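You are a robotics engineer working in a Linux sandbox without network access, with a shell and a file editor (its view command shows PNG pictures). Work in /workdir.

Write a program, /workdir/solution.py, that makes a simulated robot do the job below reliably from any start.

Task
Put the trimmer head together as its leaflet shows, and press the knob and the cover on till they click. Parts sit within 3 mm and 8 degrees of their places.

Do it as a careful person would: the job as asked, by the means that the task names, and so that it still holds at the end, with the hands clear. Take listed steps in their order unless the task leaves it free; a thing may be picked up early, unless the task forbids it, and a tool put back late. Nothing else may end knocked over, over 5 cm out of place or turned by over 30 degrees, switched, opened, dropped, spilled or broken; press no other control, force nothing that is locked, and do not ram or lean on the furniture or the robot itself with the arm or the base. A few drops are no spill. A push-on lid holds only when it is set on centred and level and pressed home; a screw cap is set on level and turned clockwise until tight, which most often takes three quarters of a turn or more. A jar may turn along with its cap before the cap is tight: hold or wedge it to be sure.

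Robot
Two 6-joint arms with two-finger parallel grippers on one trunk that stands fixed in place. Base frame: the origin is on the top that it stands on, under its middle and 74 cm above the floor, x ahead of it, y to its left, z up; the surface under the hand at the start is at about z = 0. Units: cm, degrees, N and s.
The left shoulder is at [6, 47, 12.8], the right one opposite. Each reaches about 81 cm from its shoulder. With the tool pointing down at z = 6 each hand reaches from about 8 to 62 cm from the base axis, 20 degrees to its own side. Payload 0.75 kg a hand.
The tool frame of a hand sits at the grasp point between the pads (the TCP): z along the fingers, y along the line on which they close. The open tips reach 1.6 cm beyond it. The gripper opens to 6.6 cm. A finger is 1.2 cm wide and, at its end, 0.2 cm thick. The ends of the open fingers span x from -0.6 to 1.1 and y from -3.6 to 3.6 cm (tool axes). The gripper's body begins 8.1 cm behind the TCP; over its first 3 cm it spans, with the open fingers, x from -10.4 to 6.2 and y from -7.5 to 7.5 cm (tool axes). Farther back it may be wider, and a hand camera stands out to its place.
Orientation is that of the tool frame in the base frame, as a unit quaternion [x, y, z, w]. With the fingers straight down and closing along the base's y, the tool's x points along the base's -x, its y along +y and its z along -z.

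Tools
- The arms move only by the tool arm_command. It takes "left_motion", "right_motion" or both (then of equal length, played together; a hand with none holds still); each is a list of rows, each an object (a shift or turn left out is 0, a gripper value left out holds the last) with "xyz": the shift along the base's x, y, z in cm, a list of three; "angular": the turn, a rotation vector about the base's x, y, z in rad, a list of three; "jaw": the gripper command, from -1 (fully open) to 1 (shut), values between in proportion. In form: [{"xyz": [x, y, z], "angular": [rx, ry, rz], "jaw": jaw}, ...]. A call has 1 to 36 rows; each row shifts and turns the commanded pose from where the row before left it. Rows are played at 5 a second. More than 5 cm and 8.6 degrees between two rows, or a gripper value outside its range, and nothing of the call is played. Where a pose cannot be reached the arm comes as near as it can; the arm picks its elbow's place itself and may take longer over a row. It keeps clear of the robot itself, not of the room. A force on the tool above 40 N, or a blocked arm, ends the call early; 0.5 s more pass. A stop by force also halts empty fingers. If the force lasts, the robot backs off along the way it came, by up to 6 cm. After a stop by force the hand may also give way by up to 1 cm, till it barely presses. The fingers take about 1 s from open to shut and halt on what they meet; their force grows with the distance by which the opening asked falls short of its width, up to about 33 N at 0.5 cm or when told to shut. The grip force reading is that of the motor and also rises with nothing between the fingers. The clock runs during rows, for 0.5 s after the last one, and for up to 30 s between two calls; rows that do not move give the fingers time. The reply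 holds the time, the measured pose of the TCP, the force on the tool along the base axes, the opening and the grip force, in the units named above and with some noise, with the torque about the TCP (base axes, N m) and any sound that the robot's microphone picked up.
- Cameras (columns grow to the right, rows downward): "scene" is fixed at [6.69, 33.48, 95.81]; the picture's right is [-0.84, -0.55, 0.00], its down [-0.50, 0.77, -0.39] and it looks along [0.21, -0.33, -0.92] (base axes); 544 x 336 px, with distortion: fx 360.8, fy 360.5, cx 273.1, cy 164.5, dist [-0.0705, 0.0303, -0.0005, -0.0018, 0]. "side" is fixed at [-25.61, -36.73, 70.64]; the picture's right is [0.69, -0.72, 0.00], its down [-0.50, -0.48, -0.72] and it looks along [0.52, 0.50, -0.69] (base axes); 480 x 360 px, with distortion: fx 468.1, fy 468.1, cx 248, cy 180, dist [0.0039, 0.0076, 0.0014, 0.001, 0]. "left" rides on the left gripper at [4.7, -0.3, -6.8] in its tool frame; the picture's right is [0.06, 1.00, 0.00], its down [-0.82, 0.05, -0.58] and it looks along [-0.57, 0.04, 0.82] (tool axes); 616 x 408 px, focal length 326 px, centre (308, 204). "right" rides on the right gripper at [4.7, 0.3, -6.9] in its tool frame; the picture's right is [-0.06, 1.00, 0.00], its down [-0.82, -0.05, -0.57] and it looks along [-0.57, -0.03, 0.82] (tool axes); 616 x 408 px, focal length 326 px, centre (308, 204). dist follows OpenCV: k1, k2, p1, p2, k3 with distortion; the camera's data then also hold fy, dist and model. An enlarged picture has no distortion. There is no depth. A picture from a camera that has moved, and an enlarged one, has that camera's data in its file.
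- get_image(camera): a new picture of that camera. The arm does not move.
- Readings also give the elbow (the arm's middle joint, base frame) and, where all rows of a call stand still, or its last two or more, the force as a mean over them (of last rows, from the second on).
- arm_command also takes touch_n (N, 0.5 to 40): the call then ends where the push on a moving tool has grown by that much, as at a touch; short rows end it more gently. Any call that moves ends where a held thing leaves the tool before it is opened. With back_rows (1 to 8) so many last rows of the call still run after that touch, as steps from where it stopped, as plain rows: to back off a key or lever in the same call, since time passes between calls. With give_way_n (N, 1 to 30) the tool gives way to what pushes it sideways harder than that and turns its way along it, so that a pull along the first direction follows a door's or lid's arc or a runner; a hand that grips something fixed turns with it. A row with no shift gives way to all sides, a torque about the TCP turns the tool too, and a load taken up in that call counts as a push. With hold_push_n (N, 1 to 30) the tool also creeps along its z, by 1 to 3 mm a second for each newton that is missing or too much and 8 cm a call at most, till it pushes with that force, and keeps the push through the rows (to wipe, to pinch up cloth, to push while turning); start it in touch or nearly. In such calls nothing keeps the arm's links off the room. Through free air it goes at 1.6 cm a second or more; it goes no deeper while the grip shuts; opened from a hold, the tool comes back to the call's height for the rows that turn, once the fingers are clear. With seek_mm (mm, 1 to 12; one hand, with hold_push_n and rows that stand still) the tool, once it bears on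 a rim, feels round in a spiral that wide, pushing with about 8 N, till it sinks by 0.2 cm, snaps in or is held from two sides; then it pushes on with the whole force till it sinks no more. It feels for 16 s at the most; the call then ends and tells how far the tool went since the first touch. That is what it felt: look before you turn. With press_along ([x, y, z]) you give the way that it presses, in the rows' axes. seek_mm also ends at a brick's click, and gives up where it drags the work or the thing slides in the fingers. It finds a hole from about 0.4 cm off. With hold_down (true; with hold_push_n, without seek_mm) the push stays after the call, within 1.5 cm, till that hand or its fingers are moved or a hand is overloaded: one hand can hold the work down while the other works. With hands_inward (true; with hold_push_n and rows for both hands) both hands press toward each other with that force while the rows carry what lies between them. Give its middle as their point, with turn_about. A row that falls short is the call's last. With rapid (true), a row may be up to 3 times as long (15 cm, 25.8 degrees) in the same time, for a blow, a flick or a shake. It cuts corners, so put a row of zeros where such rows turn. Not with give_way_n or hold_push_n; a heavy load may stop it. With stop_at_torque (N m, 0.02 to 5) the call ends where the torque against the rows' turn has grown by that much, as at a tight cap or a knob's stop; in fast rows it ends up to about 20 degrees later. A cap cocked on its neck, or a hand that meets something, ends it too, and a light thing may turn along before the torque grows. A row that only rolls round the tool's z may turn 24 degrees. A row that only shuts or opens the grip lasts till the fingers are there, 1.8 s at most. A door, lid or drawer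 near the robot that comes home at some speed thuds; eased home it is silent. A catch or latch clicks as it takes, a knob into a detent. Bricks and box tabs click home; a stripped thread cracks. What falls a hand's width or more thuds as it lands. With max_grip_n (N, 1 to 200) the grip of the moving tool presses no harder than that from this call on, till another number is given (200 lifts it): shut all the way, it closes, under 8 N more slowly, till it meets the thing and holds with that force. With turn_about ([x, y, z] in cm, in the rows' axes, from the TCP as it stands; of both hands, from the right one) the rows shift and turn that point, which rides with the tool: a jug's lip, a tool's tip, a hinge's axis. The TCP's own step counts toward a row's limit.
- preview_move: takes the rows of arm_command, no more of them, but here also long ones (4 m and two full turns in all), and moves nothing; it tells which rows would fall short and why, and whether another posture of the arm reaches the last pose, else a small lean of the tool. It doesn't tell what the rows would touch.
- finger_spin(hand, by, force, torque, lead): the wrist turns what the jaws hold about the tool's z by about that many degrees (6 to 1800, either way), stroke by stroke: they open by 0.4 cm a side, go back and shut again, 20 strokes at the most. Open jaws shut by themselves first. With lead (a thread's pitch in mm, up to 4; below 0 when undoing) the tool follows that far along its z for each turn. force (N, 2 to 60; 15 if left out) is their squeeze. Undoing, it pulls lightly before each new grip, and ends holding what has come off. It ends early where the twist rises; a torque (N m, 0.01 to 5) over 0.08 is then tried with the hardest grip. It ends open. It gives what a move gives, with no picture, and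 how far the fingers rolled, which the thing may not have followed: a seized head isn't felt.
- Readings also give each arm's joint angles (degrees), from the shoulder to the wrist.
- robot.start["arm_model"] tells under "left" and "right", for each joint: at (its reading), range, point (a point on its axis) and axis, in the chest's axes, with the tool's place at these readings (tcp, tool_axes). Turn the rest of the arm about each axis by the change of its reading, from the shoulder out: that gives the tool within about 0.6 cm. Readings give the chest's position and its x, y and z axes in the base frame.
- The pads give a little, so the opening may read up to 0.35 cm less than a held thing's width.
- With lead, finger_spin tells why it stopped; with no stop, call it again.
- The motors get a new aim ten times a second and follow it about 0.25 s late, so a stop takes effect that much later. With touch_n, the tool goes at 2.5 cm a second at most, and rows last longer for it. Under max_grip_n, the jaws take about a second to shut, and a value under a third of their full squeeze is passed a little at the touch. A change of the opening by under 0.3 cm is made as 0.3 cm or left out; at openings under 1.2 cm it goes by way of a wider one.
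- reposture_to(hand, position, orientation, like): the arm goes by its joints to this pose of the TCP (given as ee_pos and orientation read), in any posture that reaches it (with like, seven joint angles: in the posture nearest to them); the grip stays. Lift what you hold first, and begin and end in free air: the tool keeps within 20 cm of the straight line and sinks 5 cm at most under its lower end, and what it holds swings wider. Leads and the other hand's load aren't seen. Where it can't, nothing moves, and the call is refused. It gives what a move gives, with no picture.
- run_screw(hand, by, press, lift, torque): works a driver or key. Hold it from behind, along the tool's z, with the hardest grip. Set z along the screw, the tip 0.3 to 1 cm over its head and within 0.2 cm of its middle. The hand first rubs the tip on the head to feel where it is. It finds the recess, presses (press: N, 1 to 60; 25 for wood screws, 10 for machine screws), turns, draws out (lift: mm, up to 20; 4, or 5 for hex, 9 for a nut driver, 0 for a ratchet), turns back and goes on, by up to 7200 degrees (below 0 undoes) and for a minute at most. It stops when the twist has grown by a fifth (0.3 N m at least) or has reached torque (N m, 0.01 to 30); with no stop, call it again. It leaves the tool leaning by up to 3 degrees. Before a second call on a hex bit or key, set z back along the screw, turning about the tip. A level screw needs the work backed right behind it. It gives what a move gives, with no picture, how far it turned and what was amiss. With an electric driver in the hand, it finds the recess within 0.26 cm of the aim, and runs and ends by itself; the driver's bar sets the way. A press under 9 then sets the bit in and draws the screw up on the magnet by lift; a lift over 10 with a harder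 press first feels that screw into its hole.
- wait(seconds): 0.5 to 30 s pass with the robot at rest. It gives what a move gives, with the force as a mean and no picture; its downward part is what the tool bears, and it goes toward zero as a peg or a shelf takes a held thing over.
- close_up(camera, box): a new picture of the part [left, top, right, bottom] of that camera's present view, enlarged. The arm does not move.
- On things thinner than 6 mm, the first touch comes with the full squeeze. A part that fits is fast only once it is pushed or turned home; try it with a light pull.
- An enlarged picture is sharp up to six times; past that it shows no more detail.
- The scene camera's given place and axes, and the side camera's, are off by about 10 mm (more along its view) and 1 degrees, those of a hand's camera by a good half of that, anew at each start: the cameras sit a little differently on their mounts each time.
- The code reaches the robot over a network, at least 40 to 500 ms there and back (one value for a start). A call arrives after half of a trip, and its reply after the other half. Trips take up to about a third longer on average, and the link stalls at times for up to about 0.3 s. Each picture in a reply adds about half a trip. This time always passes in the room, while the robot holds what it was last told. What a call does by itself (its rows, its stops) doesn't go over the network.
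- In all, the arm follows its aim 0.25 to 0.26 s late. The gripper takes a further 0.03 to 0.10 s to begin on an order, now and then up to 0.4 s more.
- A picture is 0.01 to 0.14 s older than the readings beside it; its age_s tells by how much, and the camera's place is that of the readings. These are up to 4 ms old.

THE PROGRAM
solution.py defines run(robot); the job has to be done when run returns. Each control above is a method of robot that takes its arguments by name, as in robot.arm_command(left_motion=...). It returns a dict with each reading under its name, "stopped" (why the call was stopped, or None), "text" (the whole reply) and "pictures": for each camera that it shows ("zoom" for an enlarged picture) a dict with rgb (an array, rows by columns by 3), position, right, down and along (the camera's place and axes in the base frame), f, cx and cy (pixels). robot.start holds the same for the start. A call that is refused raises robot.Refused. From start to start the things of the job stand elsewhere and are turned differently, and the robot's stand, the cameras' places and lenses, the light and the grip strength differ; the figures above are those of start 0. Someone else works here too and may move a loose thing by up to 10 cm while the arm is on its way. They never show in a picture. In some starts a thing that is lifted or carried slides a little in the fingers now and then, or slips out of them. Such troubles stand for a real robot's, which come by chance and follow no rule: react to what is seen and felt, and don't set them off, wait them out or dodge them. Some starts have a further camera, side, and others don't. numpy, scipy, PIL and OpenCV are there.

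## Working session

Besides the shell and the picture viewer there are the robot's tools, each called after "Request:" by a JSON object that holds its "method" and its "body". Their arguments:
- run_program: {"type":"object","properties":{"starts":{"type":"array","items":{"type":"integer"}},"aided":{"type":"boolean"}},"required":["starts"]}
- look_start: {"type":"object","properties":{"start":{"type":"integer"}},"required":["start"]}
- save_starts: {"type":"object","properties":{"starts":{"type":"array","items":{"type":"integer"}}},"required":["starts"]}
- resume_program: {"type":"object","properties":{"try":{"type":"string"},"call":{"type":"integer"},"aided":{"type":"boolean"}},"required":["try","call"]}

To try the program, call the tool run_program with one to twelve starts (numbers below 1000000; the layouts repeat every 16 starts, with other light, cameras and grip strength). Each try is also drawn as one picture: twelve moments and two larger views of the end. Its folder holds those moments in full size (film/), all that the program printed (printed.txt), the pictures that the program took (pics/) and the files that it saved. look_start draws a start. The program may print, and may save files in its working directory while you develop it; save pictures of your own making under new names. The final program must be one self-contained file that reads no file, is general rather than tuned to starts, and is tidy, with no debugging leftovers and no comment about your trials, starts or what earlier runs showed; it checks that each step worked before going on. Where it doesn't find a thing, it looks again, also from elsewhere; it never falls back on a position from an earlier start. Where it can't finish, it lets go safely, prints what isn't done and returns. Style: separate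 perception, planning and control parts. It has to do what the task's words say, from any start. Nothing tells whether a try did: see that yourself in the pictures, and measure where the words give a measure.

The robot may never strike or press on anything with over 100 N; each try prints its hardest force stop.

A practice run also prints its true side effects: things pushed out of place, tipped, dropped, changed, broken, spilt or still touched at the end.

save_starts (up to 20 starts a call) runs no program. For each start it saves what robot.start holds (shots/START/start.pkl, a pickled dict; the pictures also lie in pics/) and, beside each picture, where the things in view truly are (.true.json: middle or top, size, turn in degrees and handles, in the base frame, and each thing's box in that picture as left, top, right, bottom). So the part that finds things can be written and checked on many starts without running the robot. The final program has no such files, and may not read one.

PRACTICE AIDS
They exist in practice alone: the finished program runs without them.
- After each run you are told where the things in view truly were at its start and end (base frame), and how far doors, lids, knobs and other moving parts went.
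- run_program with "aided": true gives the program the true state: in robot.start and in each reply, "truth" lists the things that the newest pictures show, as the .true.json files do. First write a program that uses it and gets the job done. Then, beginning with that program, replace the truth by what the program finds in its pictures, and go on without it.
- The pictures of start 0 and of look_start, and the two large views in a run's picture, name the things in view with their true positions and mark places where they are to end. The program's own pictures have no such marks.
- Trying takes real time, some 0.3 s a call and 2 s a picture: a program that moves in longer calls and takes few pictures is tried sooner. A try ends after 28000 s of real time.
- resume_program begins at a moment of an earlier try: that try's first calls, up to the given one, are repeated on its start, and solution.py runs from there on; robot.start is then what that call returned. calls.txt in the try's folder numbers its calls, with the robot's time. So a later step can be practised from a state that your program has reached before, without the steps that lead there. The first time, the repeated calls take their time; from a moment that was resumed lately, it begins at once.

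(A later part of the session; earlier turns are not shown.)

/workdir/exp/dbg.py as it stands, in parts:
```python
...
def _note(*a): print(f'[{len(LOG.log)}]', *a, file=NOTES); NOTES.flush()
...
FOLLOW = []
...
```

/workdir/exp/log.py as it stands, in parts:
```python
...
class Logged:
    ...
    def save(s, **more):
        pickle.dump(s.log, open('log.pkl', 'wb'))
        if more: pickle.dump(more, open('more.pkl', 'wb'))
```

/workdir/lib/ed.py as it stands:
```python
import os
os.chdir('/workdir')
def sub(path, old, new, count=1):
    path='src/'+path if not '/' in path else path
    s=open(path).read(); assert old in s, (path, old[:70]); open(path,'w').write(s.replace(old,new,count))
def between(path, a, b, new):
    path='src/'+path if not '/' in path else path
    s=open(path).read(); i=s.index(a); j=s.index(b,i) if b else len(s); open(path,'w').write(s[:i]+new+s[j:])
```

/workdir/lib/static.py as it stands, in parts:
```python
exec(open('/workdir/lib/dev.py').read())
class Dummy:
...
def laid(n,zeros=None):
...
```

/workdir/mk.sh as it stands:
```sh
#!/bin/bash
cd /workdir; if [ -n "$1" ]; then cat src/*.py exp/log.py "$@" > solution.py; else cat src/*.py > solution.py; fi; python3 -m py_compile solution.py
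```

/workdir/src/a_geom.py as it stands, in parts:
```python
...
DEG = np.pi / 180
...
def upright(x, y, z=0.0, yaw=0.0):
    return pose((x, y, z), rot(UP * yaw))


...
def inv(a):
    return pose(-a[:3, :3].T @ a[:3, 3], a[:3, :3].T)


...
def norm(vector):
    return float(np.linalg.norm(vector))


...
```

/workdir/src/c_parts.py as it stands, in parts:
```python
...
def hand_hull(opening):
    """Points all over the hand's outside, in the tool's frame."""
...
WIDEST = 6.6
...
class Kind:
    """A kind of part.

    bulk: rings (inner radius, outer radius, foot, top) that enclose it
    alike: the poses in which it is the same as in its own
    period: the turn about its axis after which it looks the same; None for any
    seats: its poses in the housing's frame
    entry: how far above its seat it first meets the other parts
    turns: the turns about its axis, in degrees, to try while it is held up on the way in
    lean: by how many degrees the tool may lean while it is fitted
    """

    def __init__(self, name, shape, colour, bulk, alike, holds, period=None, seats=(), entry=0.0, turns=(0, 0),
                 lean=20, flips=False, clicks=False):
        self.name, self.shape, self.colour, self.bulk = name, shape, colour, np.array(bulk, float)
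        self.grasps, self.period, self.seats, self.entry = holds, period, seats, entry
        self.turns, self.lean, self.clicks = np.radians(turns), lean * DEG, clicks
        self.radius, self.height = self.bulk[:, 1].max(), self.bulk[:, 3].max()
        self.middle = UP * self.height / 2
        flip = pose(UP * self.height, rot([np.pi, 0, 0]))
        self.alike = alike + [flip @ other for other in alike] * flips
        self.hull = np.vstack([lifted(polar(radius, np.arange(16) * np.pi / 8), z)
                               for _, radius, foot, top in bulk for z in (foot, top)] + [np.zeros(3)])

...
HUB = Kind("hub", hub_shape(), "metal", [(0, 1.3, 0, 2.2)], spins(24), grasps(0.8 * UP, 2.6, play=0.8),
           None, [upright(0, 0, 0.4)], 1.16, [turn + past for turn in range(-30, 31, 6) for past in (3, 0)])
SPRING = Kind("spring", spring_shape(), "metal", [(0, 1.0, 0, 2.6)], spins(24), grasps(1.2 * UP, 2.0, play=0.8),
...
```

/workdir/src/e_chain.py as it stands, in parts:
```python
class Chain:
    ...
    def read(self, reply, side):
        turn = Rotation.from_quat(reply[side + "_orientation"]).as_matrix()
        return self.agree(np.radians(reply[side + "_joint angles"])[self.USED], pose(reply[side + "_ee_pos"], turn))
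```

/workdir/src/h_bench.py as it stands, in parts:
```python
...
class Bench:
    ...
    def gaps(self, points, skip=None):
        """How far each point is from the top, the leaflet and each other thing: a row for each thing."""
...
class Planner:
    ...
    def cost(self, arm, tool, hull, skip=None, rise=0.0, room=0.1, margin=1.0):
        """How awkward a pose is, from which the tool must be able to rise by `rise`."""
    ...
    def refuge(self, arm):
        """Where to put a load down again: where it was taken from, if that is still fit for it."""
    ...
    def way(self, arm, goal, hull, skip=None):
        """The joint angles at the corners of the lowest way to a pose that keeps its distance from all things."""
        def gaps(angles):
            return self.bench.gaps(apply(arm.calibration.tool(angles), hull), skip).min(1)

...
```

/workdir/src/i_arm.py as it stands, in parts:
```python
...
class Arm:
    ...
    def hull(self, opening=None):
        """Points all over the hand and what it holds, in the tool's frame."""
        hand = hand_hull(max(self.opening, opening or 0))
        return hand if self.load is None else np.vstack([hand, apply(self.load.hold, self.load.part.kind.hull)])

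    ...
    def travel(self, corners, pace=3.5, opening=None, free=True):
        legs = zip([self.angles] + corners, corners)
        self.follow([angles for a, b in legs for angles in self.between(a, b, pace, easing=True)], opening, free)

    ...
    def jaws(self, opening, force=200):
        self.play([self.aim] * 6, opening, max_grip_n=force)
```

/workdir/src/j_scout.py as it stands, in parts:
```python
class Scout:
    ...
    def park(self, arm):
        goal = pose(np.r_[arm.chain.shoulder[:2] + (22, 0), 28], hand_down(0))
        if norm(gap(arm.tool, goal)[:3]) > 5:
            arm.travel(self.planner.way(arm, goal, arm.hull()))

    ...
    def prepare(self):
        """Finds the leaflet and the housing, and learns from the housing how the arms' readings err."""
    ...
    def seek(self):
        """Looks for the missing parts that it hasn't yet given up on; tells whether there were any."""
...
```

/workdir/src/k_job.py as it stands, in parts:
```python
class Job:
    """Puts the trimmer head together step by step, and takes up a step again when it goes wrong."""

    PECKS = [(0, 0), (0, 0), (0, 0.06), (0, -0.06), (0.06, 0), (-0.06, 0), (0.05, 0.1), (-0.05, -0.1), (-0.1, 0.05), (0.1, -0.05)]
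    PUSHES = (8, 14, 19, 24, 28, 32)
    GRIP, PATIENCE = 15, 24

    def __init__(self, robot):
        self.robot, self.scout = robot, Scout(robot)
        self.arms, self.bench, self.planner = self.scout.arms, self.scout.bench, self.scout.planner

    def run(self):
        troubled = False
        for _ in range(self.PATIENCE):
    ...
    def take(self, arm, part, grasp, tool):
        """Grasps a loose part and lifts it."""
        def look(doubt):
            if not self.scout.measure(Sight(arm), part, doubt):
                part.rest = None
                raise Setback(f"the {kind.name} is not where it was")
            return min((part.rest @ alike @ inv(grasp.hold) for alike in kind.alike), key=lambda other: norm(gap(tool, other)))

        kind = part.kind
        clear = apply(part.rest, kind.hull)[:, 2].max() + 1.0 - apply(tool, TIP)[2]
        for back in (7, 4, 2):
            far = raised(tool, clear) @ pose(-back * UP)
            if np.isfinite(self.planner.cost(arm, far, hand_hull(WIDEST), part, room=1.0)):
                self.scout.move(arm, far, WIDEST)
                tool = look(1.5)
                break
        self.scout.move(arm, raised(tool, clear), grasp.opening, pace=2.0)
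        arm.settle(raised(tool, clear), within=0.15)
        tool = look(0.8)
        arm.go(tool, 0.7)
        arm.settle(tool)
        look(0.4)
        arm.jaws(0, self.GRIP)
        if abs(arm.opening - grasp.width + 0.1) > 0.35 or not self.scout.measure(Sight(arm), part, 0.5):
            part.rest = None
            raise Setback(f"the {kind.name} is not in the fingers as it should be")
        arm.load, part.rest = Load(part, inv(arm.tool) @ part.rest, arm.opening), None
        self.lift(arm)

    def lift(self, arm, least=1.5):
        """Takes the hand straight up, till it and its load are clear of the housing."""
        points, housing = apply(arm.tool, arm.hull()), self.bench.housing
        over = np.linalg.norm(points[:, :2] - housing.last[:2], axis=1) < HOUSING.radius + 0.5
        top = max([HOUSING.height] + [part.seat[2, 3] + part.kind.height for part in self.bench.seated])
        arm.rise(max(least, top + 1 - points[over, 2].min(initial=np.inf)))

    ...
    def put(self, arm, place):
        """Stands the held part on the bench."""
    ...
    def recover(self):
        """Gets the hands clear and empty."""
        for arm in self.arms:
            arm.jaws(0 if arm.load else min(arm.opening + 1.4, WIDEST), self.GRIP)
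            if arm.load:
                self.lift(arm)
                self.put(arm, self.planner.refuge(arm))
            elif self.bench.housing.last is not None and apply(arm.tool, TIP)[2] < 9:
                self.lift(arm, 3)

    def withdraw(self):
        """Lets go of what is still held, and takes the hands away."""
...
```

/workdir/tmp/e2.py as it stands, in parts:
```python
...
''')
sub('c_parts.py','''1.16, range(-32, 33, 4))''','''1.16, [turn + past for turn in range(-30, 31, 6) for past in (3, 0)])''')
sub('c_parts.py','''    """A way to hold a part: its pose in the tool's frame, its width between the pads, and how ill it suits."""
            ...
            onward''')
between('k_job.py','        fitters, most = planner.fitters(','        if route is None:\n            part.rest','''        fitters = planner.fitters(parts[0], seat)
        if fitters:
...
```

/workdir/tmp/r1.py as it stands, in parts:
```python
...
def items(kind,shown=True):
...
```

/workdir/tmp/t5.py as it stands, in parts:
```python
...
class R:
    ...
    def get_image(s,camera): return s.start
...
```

```bash
cd /workdir && cat > tmp/e4.py <<'EOF'
import sys; sys.path.insert(0,'/workdir/lib')
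from ed import *
sub('c_parts.py','''    lean: by how many degrees the tool may lean while it is fitted
''','''    lean: by how many degrees the tool may lean while it is fitted
    grip: the force that it is held with
''')
sub('c_parts.py','lean=20, flips=False, clicks=False):','lean=20, grip=15, flips=False, clicks=False):')
sub('c_parts.py','self.turns, self.lean, self.clicks = np.radians(turns), lean * DEG, clicks','self.turns, self.lean, self.grip, self.clicks = np.radians(turns), lean * DEG, grip, clicks')
sub('c_parts.py','for past in (3, 0)])','for past in (3, 0)], grip=28)')
sub('k_job.py','GRIP, PATIENCE = 15, 24','PATIENCE = 24')
sub('k_job.py','arm.jaws(0, self.GRIP)','arm.jaws(0, kind.grip)')
sub('k_job.py','''            arm.jaws(0 if arm.load else min(arm.opening + 1.4, WIDEST), self.GRIP)
            if arm.load:
                self.lift(arm)
                self.put(arm, self.planner.refuge(arm))
            elif self.bench''','''            if arm.load:
                arm.jaws(0, arm.load.part.kind.grip)
                self.lift(arm)
                self.put(arm, self.planner.refuge(arm))
                continue
            arm.jaws(min(arm.opening + 1.4, WIDEST))
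            if self.bench''')
EOF
python3 tmp/e4.py; python3 - <<'EOF' > exp/shuffle.py
exec(open('/workdir/lib/static.py').read())
P={}
for n in range(16):
    for p in laid(n).bench.parts:
        if p.rest is not None: P.setdefault(p.kind.name,[]).append(p.rest[:2,3])
print('\n\nSPOTS =',{k:(np.mean(v,0).round(1).tolist(),(np.cov(np.transpose(v))*1.5).round(1).tolist()) for k,v in P.items()})
EOF
cat >> exp/shuffle.py <<'EOF'
LIMIT = 1700
def shuffle(job, rng):
    b, p = job.bench, job.planner
    homes = [a.tool for a in job.arms]
    job.scout.prepare()
    for part in [b.housing] + [b.parts[1 + i] for i in rng.permutation(7)[:4]]:
        while job.scout.seek(): pass
        if part.rest is None: continue
        picks = [o for o in p.picks(part) if o[2].fits and o[0] < 14]
        crowd = part is not b.housing and rng.random() < 0.5
        for k in range(3000 if picks else 0):
            xy = rng.multivariate_normal(*SPOTS[part.kind.name]); yaw = rng.uniform(-np.pi, np.pi)
            free = b.gaps(np.array([[*xy, 0.1], [*xy, 1.2]]), part)[1:].min() - part.kind.radius
            if xy[0] < 3 or free < 2.5 or crowd and free > 3.3 or norm(xy - part.last[:2]) < 5: continue
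            if len(b.bumps) and np.linalg.norm(b.bumps - xy, axis=1).min() < part.kind.radius: continue
            place = upright(*xy, 0, yaw)
            ok = [o for o in picks if p.cost(o[1], place @ inv(o[2].hold), hand_hull(o[2].opening), part, 2.5) < 20]
            if ok:
                _, arm, grasp, tool = ok[0]
                try: job.take(arm, part, grasp, tool); job.put(arm, place)
                except Setback as s: print('shuffle:', s); job.recover()
                print(f'moved {part.kind.name} to {xy.round(0)} gap {free:.1f}', end='; ')
                break
    for a, h in zip(job.arms, homes): job.scout.park(a)
    for a, h in zip(job.arms, homes): a.travel(p.way(a, h, a.hull()), opening=WIDEST)
    print()
def run(robot):
    global LOG, NOTES
    LOG = Logged(robot); NOTES = open('notes.txt', 'w'); job = Job(LOG)
    try:
        shuffle(job, np.random.default_rng(int(robot.start['pictures']['scene']['rgb'].sum()) + SHUFFLE))
        reply = LOG.wait(seconds=1)
        pictures = {c: LOG.get_image(camera=c)['pictures'][c] for c in robot.start['pictures']}
        LOG.start = dict(robot.start, **dict(reply, pictures=pictures))
        old, job = job, Job(LOG); _note('SHUFFLED'); print('shuffled at call', len(LOG.log))
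        for a, o in zip(job.arms, old.arms): a.aim = o.aim
        job.run()
    except Exception: print(traceback.format_exc()[-1500:])
    finally:
        print('calls', len(LOG.log), 'cpu', round(time.process_time()))
        LOG.save(follow=FOLLOW)
SHUFFLE = 0
EOF
./mk.sh exp/dbg.py exp/shuffle.py; head -3 exp/shuffle.py; grep FAIL tmp/rand0.txt; wc -l tmp/rand0.txt
```

```text
SPOTS = {'housing': ([30.7, 4.0], [[80.8, 34.8], [34.8, 143.9]]), 'eyelet': ([26.9, 12.4], [[173.5, 38.0], [38.0, 325.9]]), 'hub': ([22.7, 11.9], [[183.3, 12.9], [12.9, 183.9]]), 'spring': ([29.9, 8.6], [[158.9, 5.7], [5.7, 256.1]]), 'spool': ([25.5, 26.7], [[120.5, 27.1], [27.1, 151.8]]), 'knob': ([24.0, -6.5], [[206.8, -72.1], [-72.1, 340.0]]), 'cover': ([31.4, -19.5], [[309.6, 60.8], [60.8, 74.8]])}
37 tmp/rand0.txt
```

Request:
{"method": "run_program", "body": {"starts": [0,1,2,3,4,5,6,7,8,9,10,11], "aided": true}}

```text
start 0: the program ran to its end; ended at 1561 s after 684 calls; force stops 0; side effects: none; picture: runs/036_start0/film.png
truly, at the start (base frame, cm): trimmer head housing middle [32.8, -1.7, 1.9], turned -78.0 degrees; line eyelet middle [39.1, 20.3, 0.9], turned 9.0 degrees; line eyelet middle [16.6, 15.1, 0.9], turned -136.0 degrees; drive hub middle [23.3, 3.3, 1.1], turned 161.0 degrees; bump spring middle [29.5, 9.1, 1.3], turned 8.0 degrees; wound spool middle [21.3, 29.7, 2.2], turned -94.0 degrees; bump knob middle [43.9, -10.6, 1.4], turned -23.0 degrees; spool cover middle [15.0, -13.4, 1.3], turned -38.0 degrees; trimmer head leaflet middle [61.4, -5.8, 13.3], turned -98.0 degrees
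truly, at the end (base frame, cm): trimmer head housing middle [22.0, -24.9, 1.9], turned 108.0 degrees; line eyelet middle [20.5, -20.4, 2.9], turned -72.0 degrees; line eyelet middle [23.5, -29.5, 2.9], turned 108.0 degrees; drive hub middle [22.0, -24.9, 1.5], turned -132.0 degrees; bump spring middle [22.0, -24.9, 3.1], turned 103.0 degrees; wound spool middle [22.1, -24.9, 3.1], turned -75.0 degrees; bump knob middle [22.1, -24.9, 5.0], turned -34.0 degrees; spool cover middle [22.0, -24.9, 4.3], turned -72.0 degrees
moved housing to [ 22. -25.] gap 3.1; moved spring to [20. -6.] gap 2.7; moved hub to [13. 11.] gap 3.0; moved spool to [38.  9.] gap 6.2; moved knob to [27.  5.] gap 4.7; 
shuffled at call 208
The trimmer head is together.
calls 685 cpu 230

start 1: the program ran to its end; ended at 1388 s after 672 calls; force stops 0; side effects: none; picture: runs/036_start1/film.png
truly, at the start (base frame, cm): trimmer head housing middle [42.6, -3.3, 1.9], turned -144.0 degrees; line eyelet middle [47.8, 16.3, 0.9], turned 1.0 degrees; line eyelet middle [44.0, 12.2, 0.9], turned 146.0 degrees; drive hub middle [26.5, 26.7, 1.1], turned -114.0 degrees; bump spring middle [26.5, 12.5, 1.3], turned -118.0 degrees; wound spool middle [14.9, 8.1, 2.2], turned -93.0 degrees; bump knob middle [18.8, -10.4, 1.4], turned 20.0 degrees; spool cover middle [43.9, -19.7, 1.3], turned -31.0 degrees; trimmer head leaflet middle [64.9, 3.4, 13.3], turned -86.0 degrees
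truly, at the end (base frame, cm): trimmer head housing middle [42.1, -2.9, 1.9], turned -133.0 degrees; line eyelet middle [45.4, 0.6, 2.9], turned 47.0 degrees; line eyelet middle [38.8, -6.5, 2.9], turned -133.0 degrees; drive hub middle [42.1, -3.0, 1.5], turned 168.0 degrees; bump spring middle [42.2, -3.0, 3.1], turned -147.0 degrees; wound spool middle [42.2, -2.9, 3.1], turned -169.0 degrees; bump knob middle [42.2, -2.9, 5.0], turned 110.0 degrees; spool cover middle [42.1, -2.9, 4.3], turned 48.0 degrees
shuffle: the housing slipped out of the fingers
moved housing to [25. -1.] gap 4.0; moved spool to [45. 27.] gap 2.7; moved knob to [34.  2.] gap 2.7; shuffle: the cover slipped out of the fingers
moved cover to [29. -7.] gap 2.6; moved eyelet to [27.  3.] gap 3.2; 
shuffled at call 220
The trimmer head is together.
calls 673 cpu 227

start 2: the program ran to its end; ended at 1167 s after 625 calls; force stops 0; side effects: none; picture: runs/036_start2/film.png
truly, at the start (base frame, cm): trimmer head housing middle [27.5, 14.1, 1.9], turned 107.0 degrees; line eyelet middle [37.1, 15.0, 0.9], turned 150.0 degrees; line eyelet middle [17.0, 12.4, 0.9], turned 18.0 degrees; drive hub middle [9.1, 10.2, 1.1], turned 144.0 degrees; bump spring middle [39.4, 19.0, 1.3], turned 98.0 degrees; wound spool middle [24.4, 32.1, 2.2], turned -166.0 degrees; bump knob middle [11.5, -4.1, 1.4], turned 6.0 degrees; spool cover middle [36.9, -4.5, 1.3], turned 116.0 degrees; trimmer head leaflet middle [59.5, 15.7, 13.3], turned -96.0 degrees
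truly, at the end (base frame, cm): trimmer head housing middle [22.2, 7.1, 1.9], turned 110.0 degrees; line eyelet middle [23.8, 2.6, 2.9], turned 110.0 degrees; line eyelet middle [20.5, 11.6, 2.9], turned 110.0 degrees; drive hub middle [22.1, 7.1, 1.5], turned 50.0 degrees; bump spring middle [22.1, 7.1, 3.1], turned 59.0 degrees; wound spool middle [22.1, 7.1, 3.1], turned 174.0 degrees; bump knob middle [22.1, 7.1, 5.0], turned -80.0 degrees; spool cover middle [22.2, 7.1, 4.3], turned -70.0 degrees
shuffle: the housing is not where it was
moved housing to [24. -6.] gap 2.6; shuffle: the right arm stopped: out of reach
moved knob to [22. -3.] gap 2.7; shuffle: the hub is not in the fingers as it should be
moved hub to [18. -8.] gap 3.2; moved cover to [ 21. -15.] gap 3.2; moved eyelet to [47. 39.] gap 3.2; 
shuffled at call 200
The trimmer head is together.
calls 626 cpu 197

start 3: the program ran to its end; ended at 1264 s after 699 calls; force stops 0; side effects: none; picture: runs/036_start3/film.png
truly, at the start (base frame, cm): trimmer head housing middle [40.8, -4.6, 1.9], turned 178.0 degrees; line eyelet middle [22.6, -9.1, 0.9], turned 179.0 degrees; line eyelet middle [35.5, 4.9, 0.9], turned -107.0 degrees; drive hub middle [42.9, 27.3, 1.1], turned 147.0 degrees; bump spring middle [49.2, 6.8, 1.3], turned 96.0 degrees; wound spool middle [27.1, 17.8, 2.2], turned 86.0 degrees; bump knob middle [41.6, -42.2, 1.4], turned 139.0 degrees; spool cover middle [37.7, -19.3, 1.3], turned -138.0 degrees; trimmer head leaflet middle [62.8, -5.2, 13.3], turned -93.0 degrees
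truly, at the end (base frame, cm): trimmer head housing middle [10.2, 20.3, 1.9], turned 164.0 degrees; line eyelet middle [5.6, 21.6, 2.9], turned 164.0 degrees; line eyelet middle [14.9, 18.9, 2.9], turned 164.0 degrees; wound spool middle [10.3, 20.2, 3.1], turned 116.0 degrees; bump knob middle [10.3, 20.2, 5.0], turned -95.0 degrees; spool cover middle [10.2, 20.3, 4.3], turned -17.0 degrees
moved housing to [10. 20.] gap 7.6; moved spring to [37. 10.] gap 2.9; moved hub to [40.  2.] gap 3.1; moved cover to [ 28. -20.] gap 6.3; moved knob to [ 19. -26.] gap 3.1; 
shuffled at call 237
The trimmer head is together.
calls 700 cpu 213

start 4: the program ran to its end; ended at 1370 s after 660 calls; force stops 0; side effects: none; picture: runs/036_start4/film.png
truly, at the start (base frame, cm): trimmer head housing middle [28.9, -2.7, 1.9], turned 167.0 degrees; line eyelet middle [38.9, 3.0, 0.9], turned 13.0 degrees; line eyelet middle [16.6, 0.7, 0.9], turned 161.0 degrees; drive hub middle [38.4, -2.6, 1.1], turned 50.0 degrees; bump spring middle [31.7, 19.2, 1.3], turned 47.0 degrees; wound spool middle [21.9, 33.1, 2.2], turned -98.0 degrees; bump knob middle [18.4, -18.6, 1.4], turned -133.0 degrees; spool cover middle [53.3, -20.0, 1.3], turned 67.0 degrees; trimmer head leaflet middle [65.7, 12.3, 13.3], turned -79.0 degrees
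truly, at the end (base frame, cm): trimmer head housing middle [35.0, 10.5, 1.9], turned -135.0 degrees; line eyelet middle [31.6, 7.1, 2.9], turned 45.0 degrees; line eyelet middle [38.4, 13.9, 2.9], turned -135.0 degrees; wound spool middle [35.0, 10.5, 3.1], turned -93.0 degrees; bump knob middle [35.0, 10.5, 5.0], turned -103.0 degrees; spool cover middle [35.0, 10.5, 4.3], turned 45.0 degrees
moved housing to [35. 11.] gap 2.6; moved cover to [ 24. -32.] gap 7.0; moved spring to [26.  8.] gap 3.2; shuffle: the spool is not where it was
moved spool to [21. 58.] gap 3.3; moved hub to [26. 15.] gap 4.1; 
shuffled at call 192
The trimmer head is together.
calls 661 cpu 213

start 5: the program ran to its end; ended at 1631 s after 754 calls; force stops 0; side effects: none; picture: runs/036_start5/film.png
truly, at the start (base frame, cm): trimmer head housing middle [24.9, -1.3, 1.9], turned -89.0 degrees; line eyelet middle [7.3, 33.9, 0.9], turned -162.0 degrees; line eyelet middle [20.6, 29.6, 0.9], turned 68.0 degrees; drive hub middle [14.8, 12.7, 1.1], turned -58.0 degrees; bump spring middle [22.6, 10.1, 1.3], turned -134.0 degrees; wound spool middle [31.2, 19.5, 2.2], turned -58.0 degrees; bump knob middle [8.6, -3.6, 1.4], turned -91.0 degrees; spool cover middle [28.1, -16.3, 1.3], turned 67.0 degrees; trimmer head leaflet middle [52.6, 9.1, 13.3], turned -95.0 degrees
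truly, at the end (base frame, cm): trimmer head housing middle [34.8, -29.6, 1.9], turned -121.0 degrees; line eyelet middle [37.2, -25.5, 2.9], turned -120.0 degrees; line eyelet middle [32.3, -33.8, 2.9], turned -120.0 degrees; wound spool middle [34.7, -29.6, 3.1], turned -2.0 degrees; bump knob middle [34.7, -29.6, 5.0], turned -47.0 degrees; spool cover middle [34.8, -29.6, 4.3], turned 60.0 degrees
moved housing to [  9. -18.] gap 7.0; moved spring to [39. 30.] gap 3.8; moved hub to [15.  8.] gap 8.6; moved spool to [24. 18.] gap 7.2; 
shuffled at call 192
Taking a step up again: the eyelet is not in the fingers as it should be
The trimmer head is together.
calls 755 cpu 257

start 6: the program ran to its end; ended at 430 s after 203 calls; force stops 0; side effects: th hub is still touched; picture: runs/036_start6/film.png
truly, at the start (base frame, cm): trimmer head housing middle [32.0, 12.8, 1.9], turned 171.0 degrees; line eyelet middle [23.3, -0.7, 0.9], turned 109.0 degrees; line eyelet middle [15.4, 10.4, 0.9], turned -45.0 degrees; drive hub middle [10.6, -1.7, 1.1], turned 42.0 degrees; bump spring middle [10.0, 6.4, 1.3], turned 0.0 degrees; wound spool middle [23.3, 27.8, 2.2], turned 116.0 degrees; bump knob middle [30.0, 1.2, 1.4], turned -69.0 degrees; spool cover middle [27.0, -24.5, 1.6], turned -111.0 degrees; trimmer head leaflet middle [54.8, -5.5, 13.3], turned -94.0 degrees
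truly, at the end (base frame, cm): trimmer head housing middle [30.6, -9.7, 1.9], turned 26.0 degrees; line eyelet middle [40.3, 1.7, 0.9], turned -140.0 degrees; line eyelet middle [21.8, 13.0, 0.9], turned -141.0 degrees; drive hub middle [7.5, 2.5, 15.4], turned 68.0 degrees; bump spring middle [10.0, 6.4, 1.3], turned 0.0 degrees; wound spool middle [8.3, 28.8, 2.2], turned -40.0 degrees; bump knob middle [30.0, 1.2, 1.4], turned -69.0 degrees; spool cover middle [27.0, -24.5, 1.6], turned -111.0 degrees
moved housing to [ 30. -10.] gap 3.4; moved eyelet to [22. 13.] gap 9.6; moved spool to [ 9. 29.] gap 3.0; moved eyelet to [40.  2.] gap 3.0; shuffle: the left arm stopped: out of reach
~^^^^^
  File "solution.py", line 1805, in lift
    arm.rise(max(least, top + 1 - points[over, 2].min(initial=np.inf)))
    ~~~~~~~~^^^^^^^^^^^^^^^^^^^^^^^^^^^^^^^^^^^^^^^^^^^^^^^^^^^^^^^^^^^
  File "solution.py", line 1435, in rise
    self.go(next((target for target in targets if self.angles_for(target, 0) is not None), targets[0]), pace)
    ~~~~~~~^^^^^^^^^^^^^^^^^^^^^^^^^^^^^^^^^^^^^^^^^^^^^^^^^^^^^^^^^^^^^^^^^^^^^^^^^^^^^^^^^^^^^^^^^^^^^^^^^^
  File "solution.py", line 1429, in go
    self.travel([self.solve(target)], pace, opening, free)
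    ~~~~~~~~~~~^^^^^^^^^^^^^^^^^^^^^^^^^^^^^^^^^^^^^^^^^^^
  File "solution.py", line 1420, in travel
    self.follow([angles for a, b in legs for angles in self.between(a, b, pace, easing=True)], opening, free)
    ~~~~~~~~~~~^^^^^^^^^^^^^^^^^^^^^^^^^^^^^^^^^^^^^^^^^^^^^^^^^^^^^^^^^^^^^^^^^^^^^^^^^^^^^^^^^^^^^^^^^^^^^^
  File "solution.py", line 1976, in _fo
    before, bias = a.angles, 0; _follow(a, path, opening, free)
                                ~~~~~~~^^^^^^^^^^^^^^^^^^^^^^^^
  File "solution.py", line 1413, in follow
    self.play(aims + [aims[-1] + self.FLICK, aims[-1]], opening)
    ~~~~~~~~~^^^^^^^^^^^^^^^^^^^^^^^^^^^^^^^^^^^^^^^^^^^^^^^^^^^
  File "solution.py", line 1956, in g
    r = f(self, *a, **k); show(self, r, *a, **k); return r
  File "solution.py", line 1396, in play
    raise Blocked(f"the {self.side} arm stopped: {self.reply['stopped'] or 'out of reach'}")
<run_path>.Blocked: the left arm stopped: out of reach

calls 204 cpu 70

start 7: the program ran to its end; ended at 1425 s after 693 calls; force stops 0; side effects: none; picture: runs/036_start7/film.png
truly, at the start (base frame, cm): trimmer head housing middle [36.6, 23.9, 1.9], turned -48.0 degrees; line eyelet middle [16.7, 9.5, 0.9], turned 106.0 degrees; line eyelet middle [22.5, 22.8, 0.9], turned 59.0 degrees; drive hub middle [44.1, 5.7, 1.1], turned -92.0 degrees; bump spring middle [33.9, 11.1, 1.3], turned 137.0 degrees; wound spool middle [22.0, 39.9, 2.2], turned -73.0 degrees; bump knob middle [32.4, 2.3, 1.4], turned 74.0 degrees; spool cover middle [28.9, -22.4, 1.4], turned -78.0 degrees; trimmer head leaflet middle [59.2, -7.7, 13.3], turned -83.0 degrees
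truly, at the end (base frame, cm): trimmer head housing middle [16.4, -1.7, 1.9], turned 63.0 degrees; line eyelet middle [14.1, -6.1, 2.9], turned -117.0 degrees; line eyelet middle [18.6, 2.6, 2.9], turned 62.0 degrees; drive hub middle [16.3, -1.7, 1.5], turned 123.0 degrees; bump spring middle [16.4, -1.7, 3.1], turned -97.0 degrees; wound spool middle [16.3, -1.7, 3.1], turned -102.0 degrees; bump knob middle [16.3, -1.7, 5.0], turned 92.0 degrees; spool cover middle [16.4, -1.7, 4.3], turned -118.0 degrees
moved housing to [17. -1.] gap 5.0; moved spring to [54. 31.] gap 15.8; shuffle: the cover slipped out of the fingers
moved cover to [ 16. -15.] gap 2.9; moved spool to [48. 26.] gap 3.1; moved eyelet to [35.  9.] gap 2.9; 
shuffled at call 232
Taking a step up again: the eyelet is not where it was
The trimmer head is together.
calls 694 cpu 219

start 8: the program ran to its end; ended at 1375 s after 706 calls; force stops 0; side effects: none; picture: runs/036_start8/film.png
truly, at the start (base frame, cm): trimmer head housing middle [32.0, 1.1, 1.9], turned 97.0 degrees; line eyelet middle [33.3, 29.2, 0.9], turned -65.0 degrees; line eyelet middle [24.3, 12.2, 0.9], turned -119.0 degrees; drive hub middle [21.5, -1.9, 1.1], turned -45.0 degrees; bump spring middle [21.5, 4.9, 1.3], turned -169.0 degrees; wound spool middle [42.1, 17.5, 2.2], turned 107.0 degrees; bump knob middle [27.1, -15.0, 1.4], turned -81.0 degrees; spool cover middle [39.9, -14.0, 1.3], turned 111.0 degrees; trimmer head leaflet middle [61.6, -4.5, 13.3], turned -85.0 degrees
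truly, at the end (base frame, cm): trimmer head housing middle [38.6, -12.3, 1.9], turned 0.0 degrees; line eyelet middle [43.4, -12.3, 2.9], turned 180.0 degrees; line eyelet middle [33.7, -12.2, 2.9], turned 0.0 degrees; drive hub middle [38.6, -12.3, 1.5], turned 120.0 degrees; bump spring middle [38.5, -12.3, 3.1], turned 176.0 degrees; wound spool middle [38.6, -12.2, 3.1], turned 61.0 degrees; bump knob middle [38.6, -12.2, 5.0], turned -81.0 degrees; spool cover middle [38.6, -12.3, 4.3], turned 0.0 degrees
moved housing to [ 17. -21.] gap 4.0; moved hub to [21. 34.] gap 7.5; moved eyelet to [28. 18.] gap 5.5; moved cover to [ 41. -26.] gap 5.4; moved eyelet to [36. 32.] gap 10.3; 
shuffled at call 205
The trimmer head is together.
calls 707 cpu 248

start 9: the program ran to its end; ended at 1507 s after 759 calls; force stops 0; side effects: none; picture: runs/036_start9/film.png
truly, at the start (base frame, cm): trimmer head housing middle [17.0, -6.2, 1.9], turned 37.0 degrees; line eyelet middle [24.6, 22.7, 0.9], turned 103.0 degrees; line eyelet middle [12.5, -17.2, 0.9], turned 162.0 degrees; drive hub middle [22.9, 4.7, 1.1], turned -99.0 degrees; bump spring middle [27.6, -21.3, 1.3], turned -51.0 degrees; wound spool middle [8.4, 17.8, 2.2], turned 153.0 degrees; bump knob middle [20.1, -18.1, 1.4], turned -174.0 degrees; spool cover middle [3.3, -29.9, 1.3], turned -131.0 degrees; trimmer line spool middle [59.4, 34.0, 58.2], turned -86.0 degrees
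truly, at the end (base frame, cm): trimmer head housing middle [26.7, -30.2, 1.9], turned 0.0 degrees; line eyelet middle [21.9, -30.2, 2.9], turned 0.0 degrees; line eyelet middle [31.6, -30.1, 2.9], turned 0.0 degrees; wound spool middle [26.7, -30.2, 3.1], turned 155.0 degrees; bump knob middle [26.7, -30.2, 5.0], turned 158.0 degrees; spool cover middle [26.7, -30.2, 4.3], turned -180.0 degrees
shuffle: a pose is beyond the right arm
moved housing to [30. 11.] gap 3.0; moved hub to [28. 14.] gap 6.9; shuffle: the left arm stopped: out of reach
moved knob to [9. 7.] gap 2.5; moved eyelet to [ 26. -17.] gap 2.9; moved eyelet to [32. 44.] gap 14.4; 
shuffled at call 232
The trimmer head is together.
calls 760 cpu 267

start 10: the program ran to its end; ended at 1034 s after 599 calls; force stops 0; side effects: none; picture: runs/036_start10/film.png
truly, at the start (base frame, cm): trimmer head housing middle [28.8, 11.1, 1.9], turned -78.0 degrees; line eyelet middle [19.6, 10.0, 0.9], turned 81.0 degrees; line eyelet middle [39.2, 27.7, 0.9], turned 120.0 degrees; drive hub middle [28.5, 20.6, 1.1], turned -24.0 degrees; bump spring middle [15.5, 0.9, 1.3], turned 40.0 degrees; wound spool middle [19.9, 36.8, 2.2], turned 112.0 degrees; bump knob middle [39.1, -9.1, 1.4], turned 68.0 degrees; spool cover middle [25.1, -24.4, 1.5], turned -37.0 degrees; trimmer head leaflet middle [58.7, 10.3, 13.3], turned -96.0 degrees
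truly, at the end (base frame, cm): trimmer head housing middle [30.8, -1.6, 1.9], turned 4.0 degrees; line eyelet middle [35.6, -1.3, 2.9], turned 3.0 degrees; line eyelet middle [25.9, -2.0, 2.9], turned 4.0 degrees; drive hub middle [30.7, -1.7, 1.5], turned -56.0 degrees; bump spring middle [30.7, -1.7, 3.1], turned 22.0 degrees; wound spool middle [30.7, -1.6, 3.1], turned 85.0 degrees; bump knob middle [30.7, -1.6, 5.0], turned 25.0 degrees; spool cover middle [30.8, -1.6, 4.3], turned 4.0 degrees
moved housing to [31. -2.] gap 3.4; moved knob to [ 35. -28.] gap 2.8; moved spring to [ 12. -13.] gap 10.5; shuffle: a pose is beyond the right arm
moved hub to [ 50. -15.] gap 3.0; shuffle: a pose is beyond the left arm
moved eyelet to [39. -5.] gap 2.8; 
shuffled at call 196
Taking a step up again: the spring is not where it was
The trimmer head is together.
calls 600 cpu 186

start 11: the program ran to its end; ended at 1064 s after 623 calls; force stops 0; side effects: none; picture: runs/036_start11/film.png
truly, at the start (base frame, cm): trimmer head housing middle [25.8, 6.9, 1.9], turned -32.0 degrees; line eyelet middle [11.1, 29.5, 0.9], turned -71.0 degrees; line eyelet middle [36.3, 27.4, 0.9], turned -91.0 degrees; drive hub middle [22.3, 31.0, 1.1], turned 158.0 degrees; bump spring middle [45.6, 0.4, 1.3], turned -55.0 degrees; wound spool middle [41.9, 43.9, 2.2], turned 6.0 degrees; bump knob middle [21.4, -10.1, 1.4], turned 153.0 degrees; spool cover middle [43.7, -18.0, 1.3], turned 83.0 degrees; trimmer head leaflet middle [67.4, 7.6, 13.3], turned -84.0 degrees
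truly, at the end (base frame, cm): trimmer head housing middle [46.7, 17.2, 1.9], turned -19.0 degrees; line eyelet middle [51.2, 15.6, 2.9], turned -19.0 degrees; line eyelet middle [42.1, 18.8, 2.9], turned 162.0 degrees; wound spool middle [46.6, 17.2, 3.1], turned -99.0 degrees; bump knob middle [46.6, 17.2, 5.0], turned -168.0 degrees; spool cover middle [46.7, 17.2, 4.3], turned 160.0 degrees
moved housing to [48. 16.] gap 2.6; shuffle: the hub is not where it was
moved hub to [19. 15.] gap 14.1; moved spring to [40. 24.] gap 2.7; moved eyelet to [26. -1.] gap 6.5; moved spool to [30. 23.] gap 5.3; 
shuffled at call 196
The trimmer head is together.
calls 624 cpu 198
```

```bash
cd /workdir && pkill -f rand.py; wc -l src/*.py; ls runs | tail -15; tail -3 tmp/rand0.txt; grep -c . tmp/rand0.txt; grep FAIL tmp/rand0.txt | head
```

```text
  107 src/a_geom.py
   81 src/b_shape.py
  225 src/c_parts.py
  231 src/d_fit.py
   68 src/e_chain.py
  100 src/f_survey.py
  204 src/g_sight.py
  268 src/h_bench.py
  179 src/i_arm.py
  240 src/j_scout.py
  227 src/k_job.py
 1930 total
035_start109
035_start110
035_start113
036_start0
036_start1
036_start10
036_start11
036_start2
036_start3
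036_start4
036_start5
036_start6
036_start7
036_start8
036_start9
115 ok   [35. 13.] eye/l0 eye/l0 hub/l0 spr/l0 spo/l0 kno/l20 cov/r0* cov/l0
116 ok   [ 22. -13.] eye/r10 eye/l0* eye/r0 hub/r20 spr/l20 spo/l20 kno/r0 cov/r0
117 ok   [36. 21.] eye/l0 eye/l0 hub/l0 spr/l0 spo/l0 kno/r0* kno/l0 cov/r0* cov/l0
69
```

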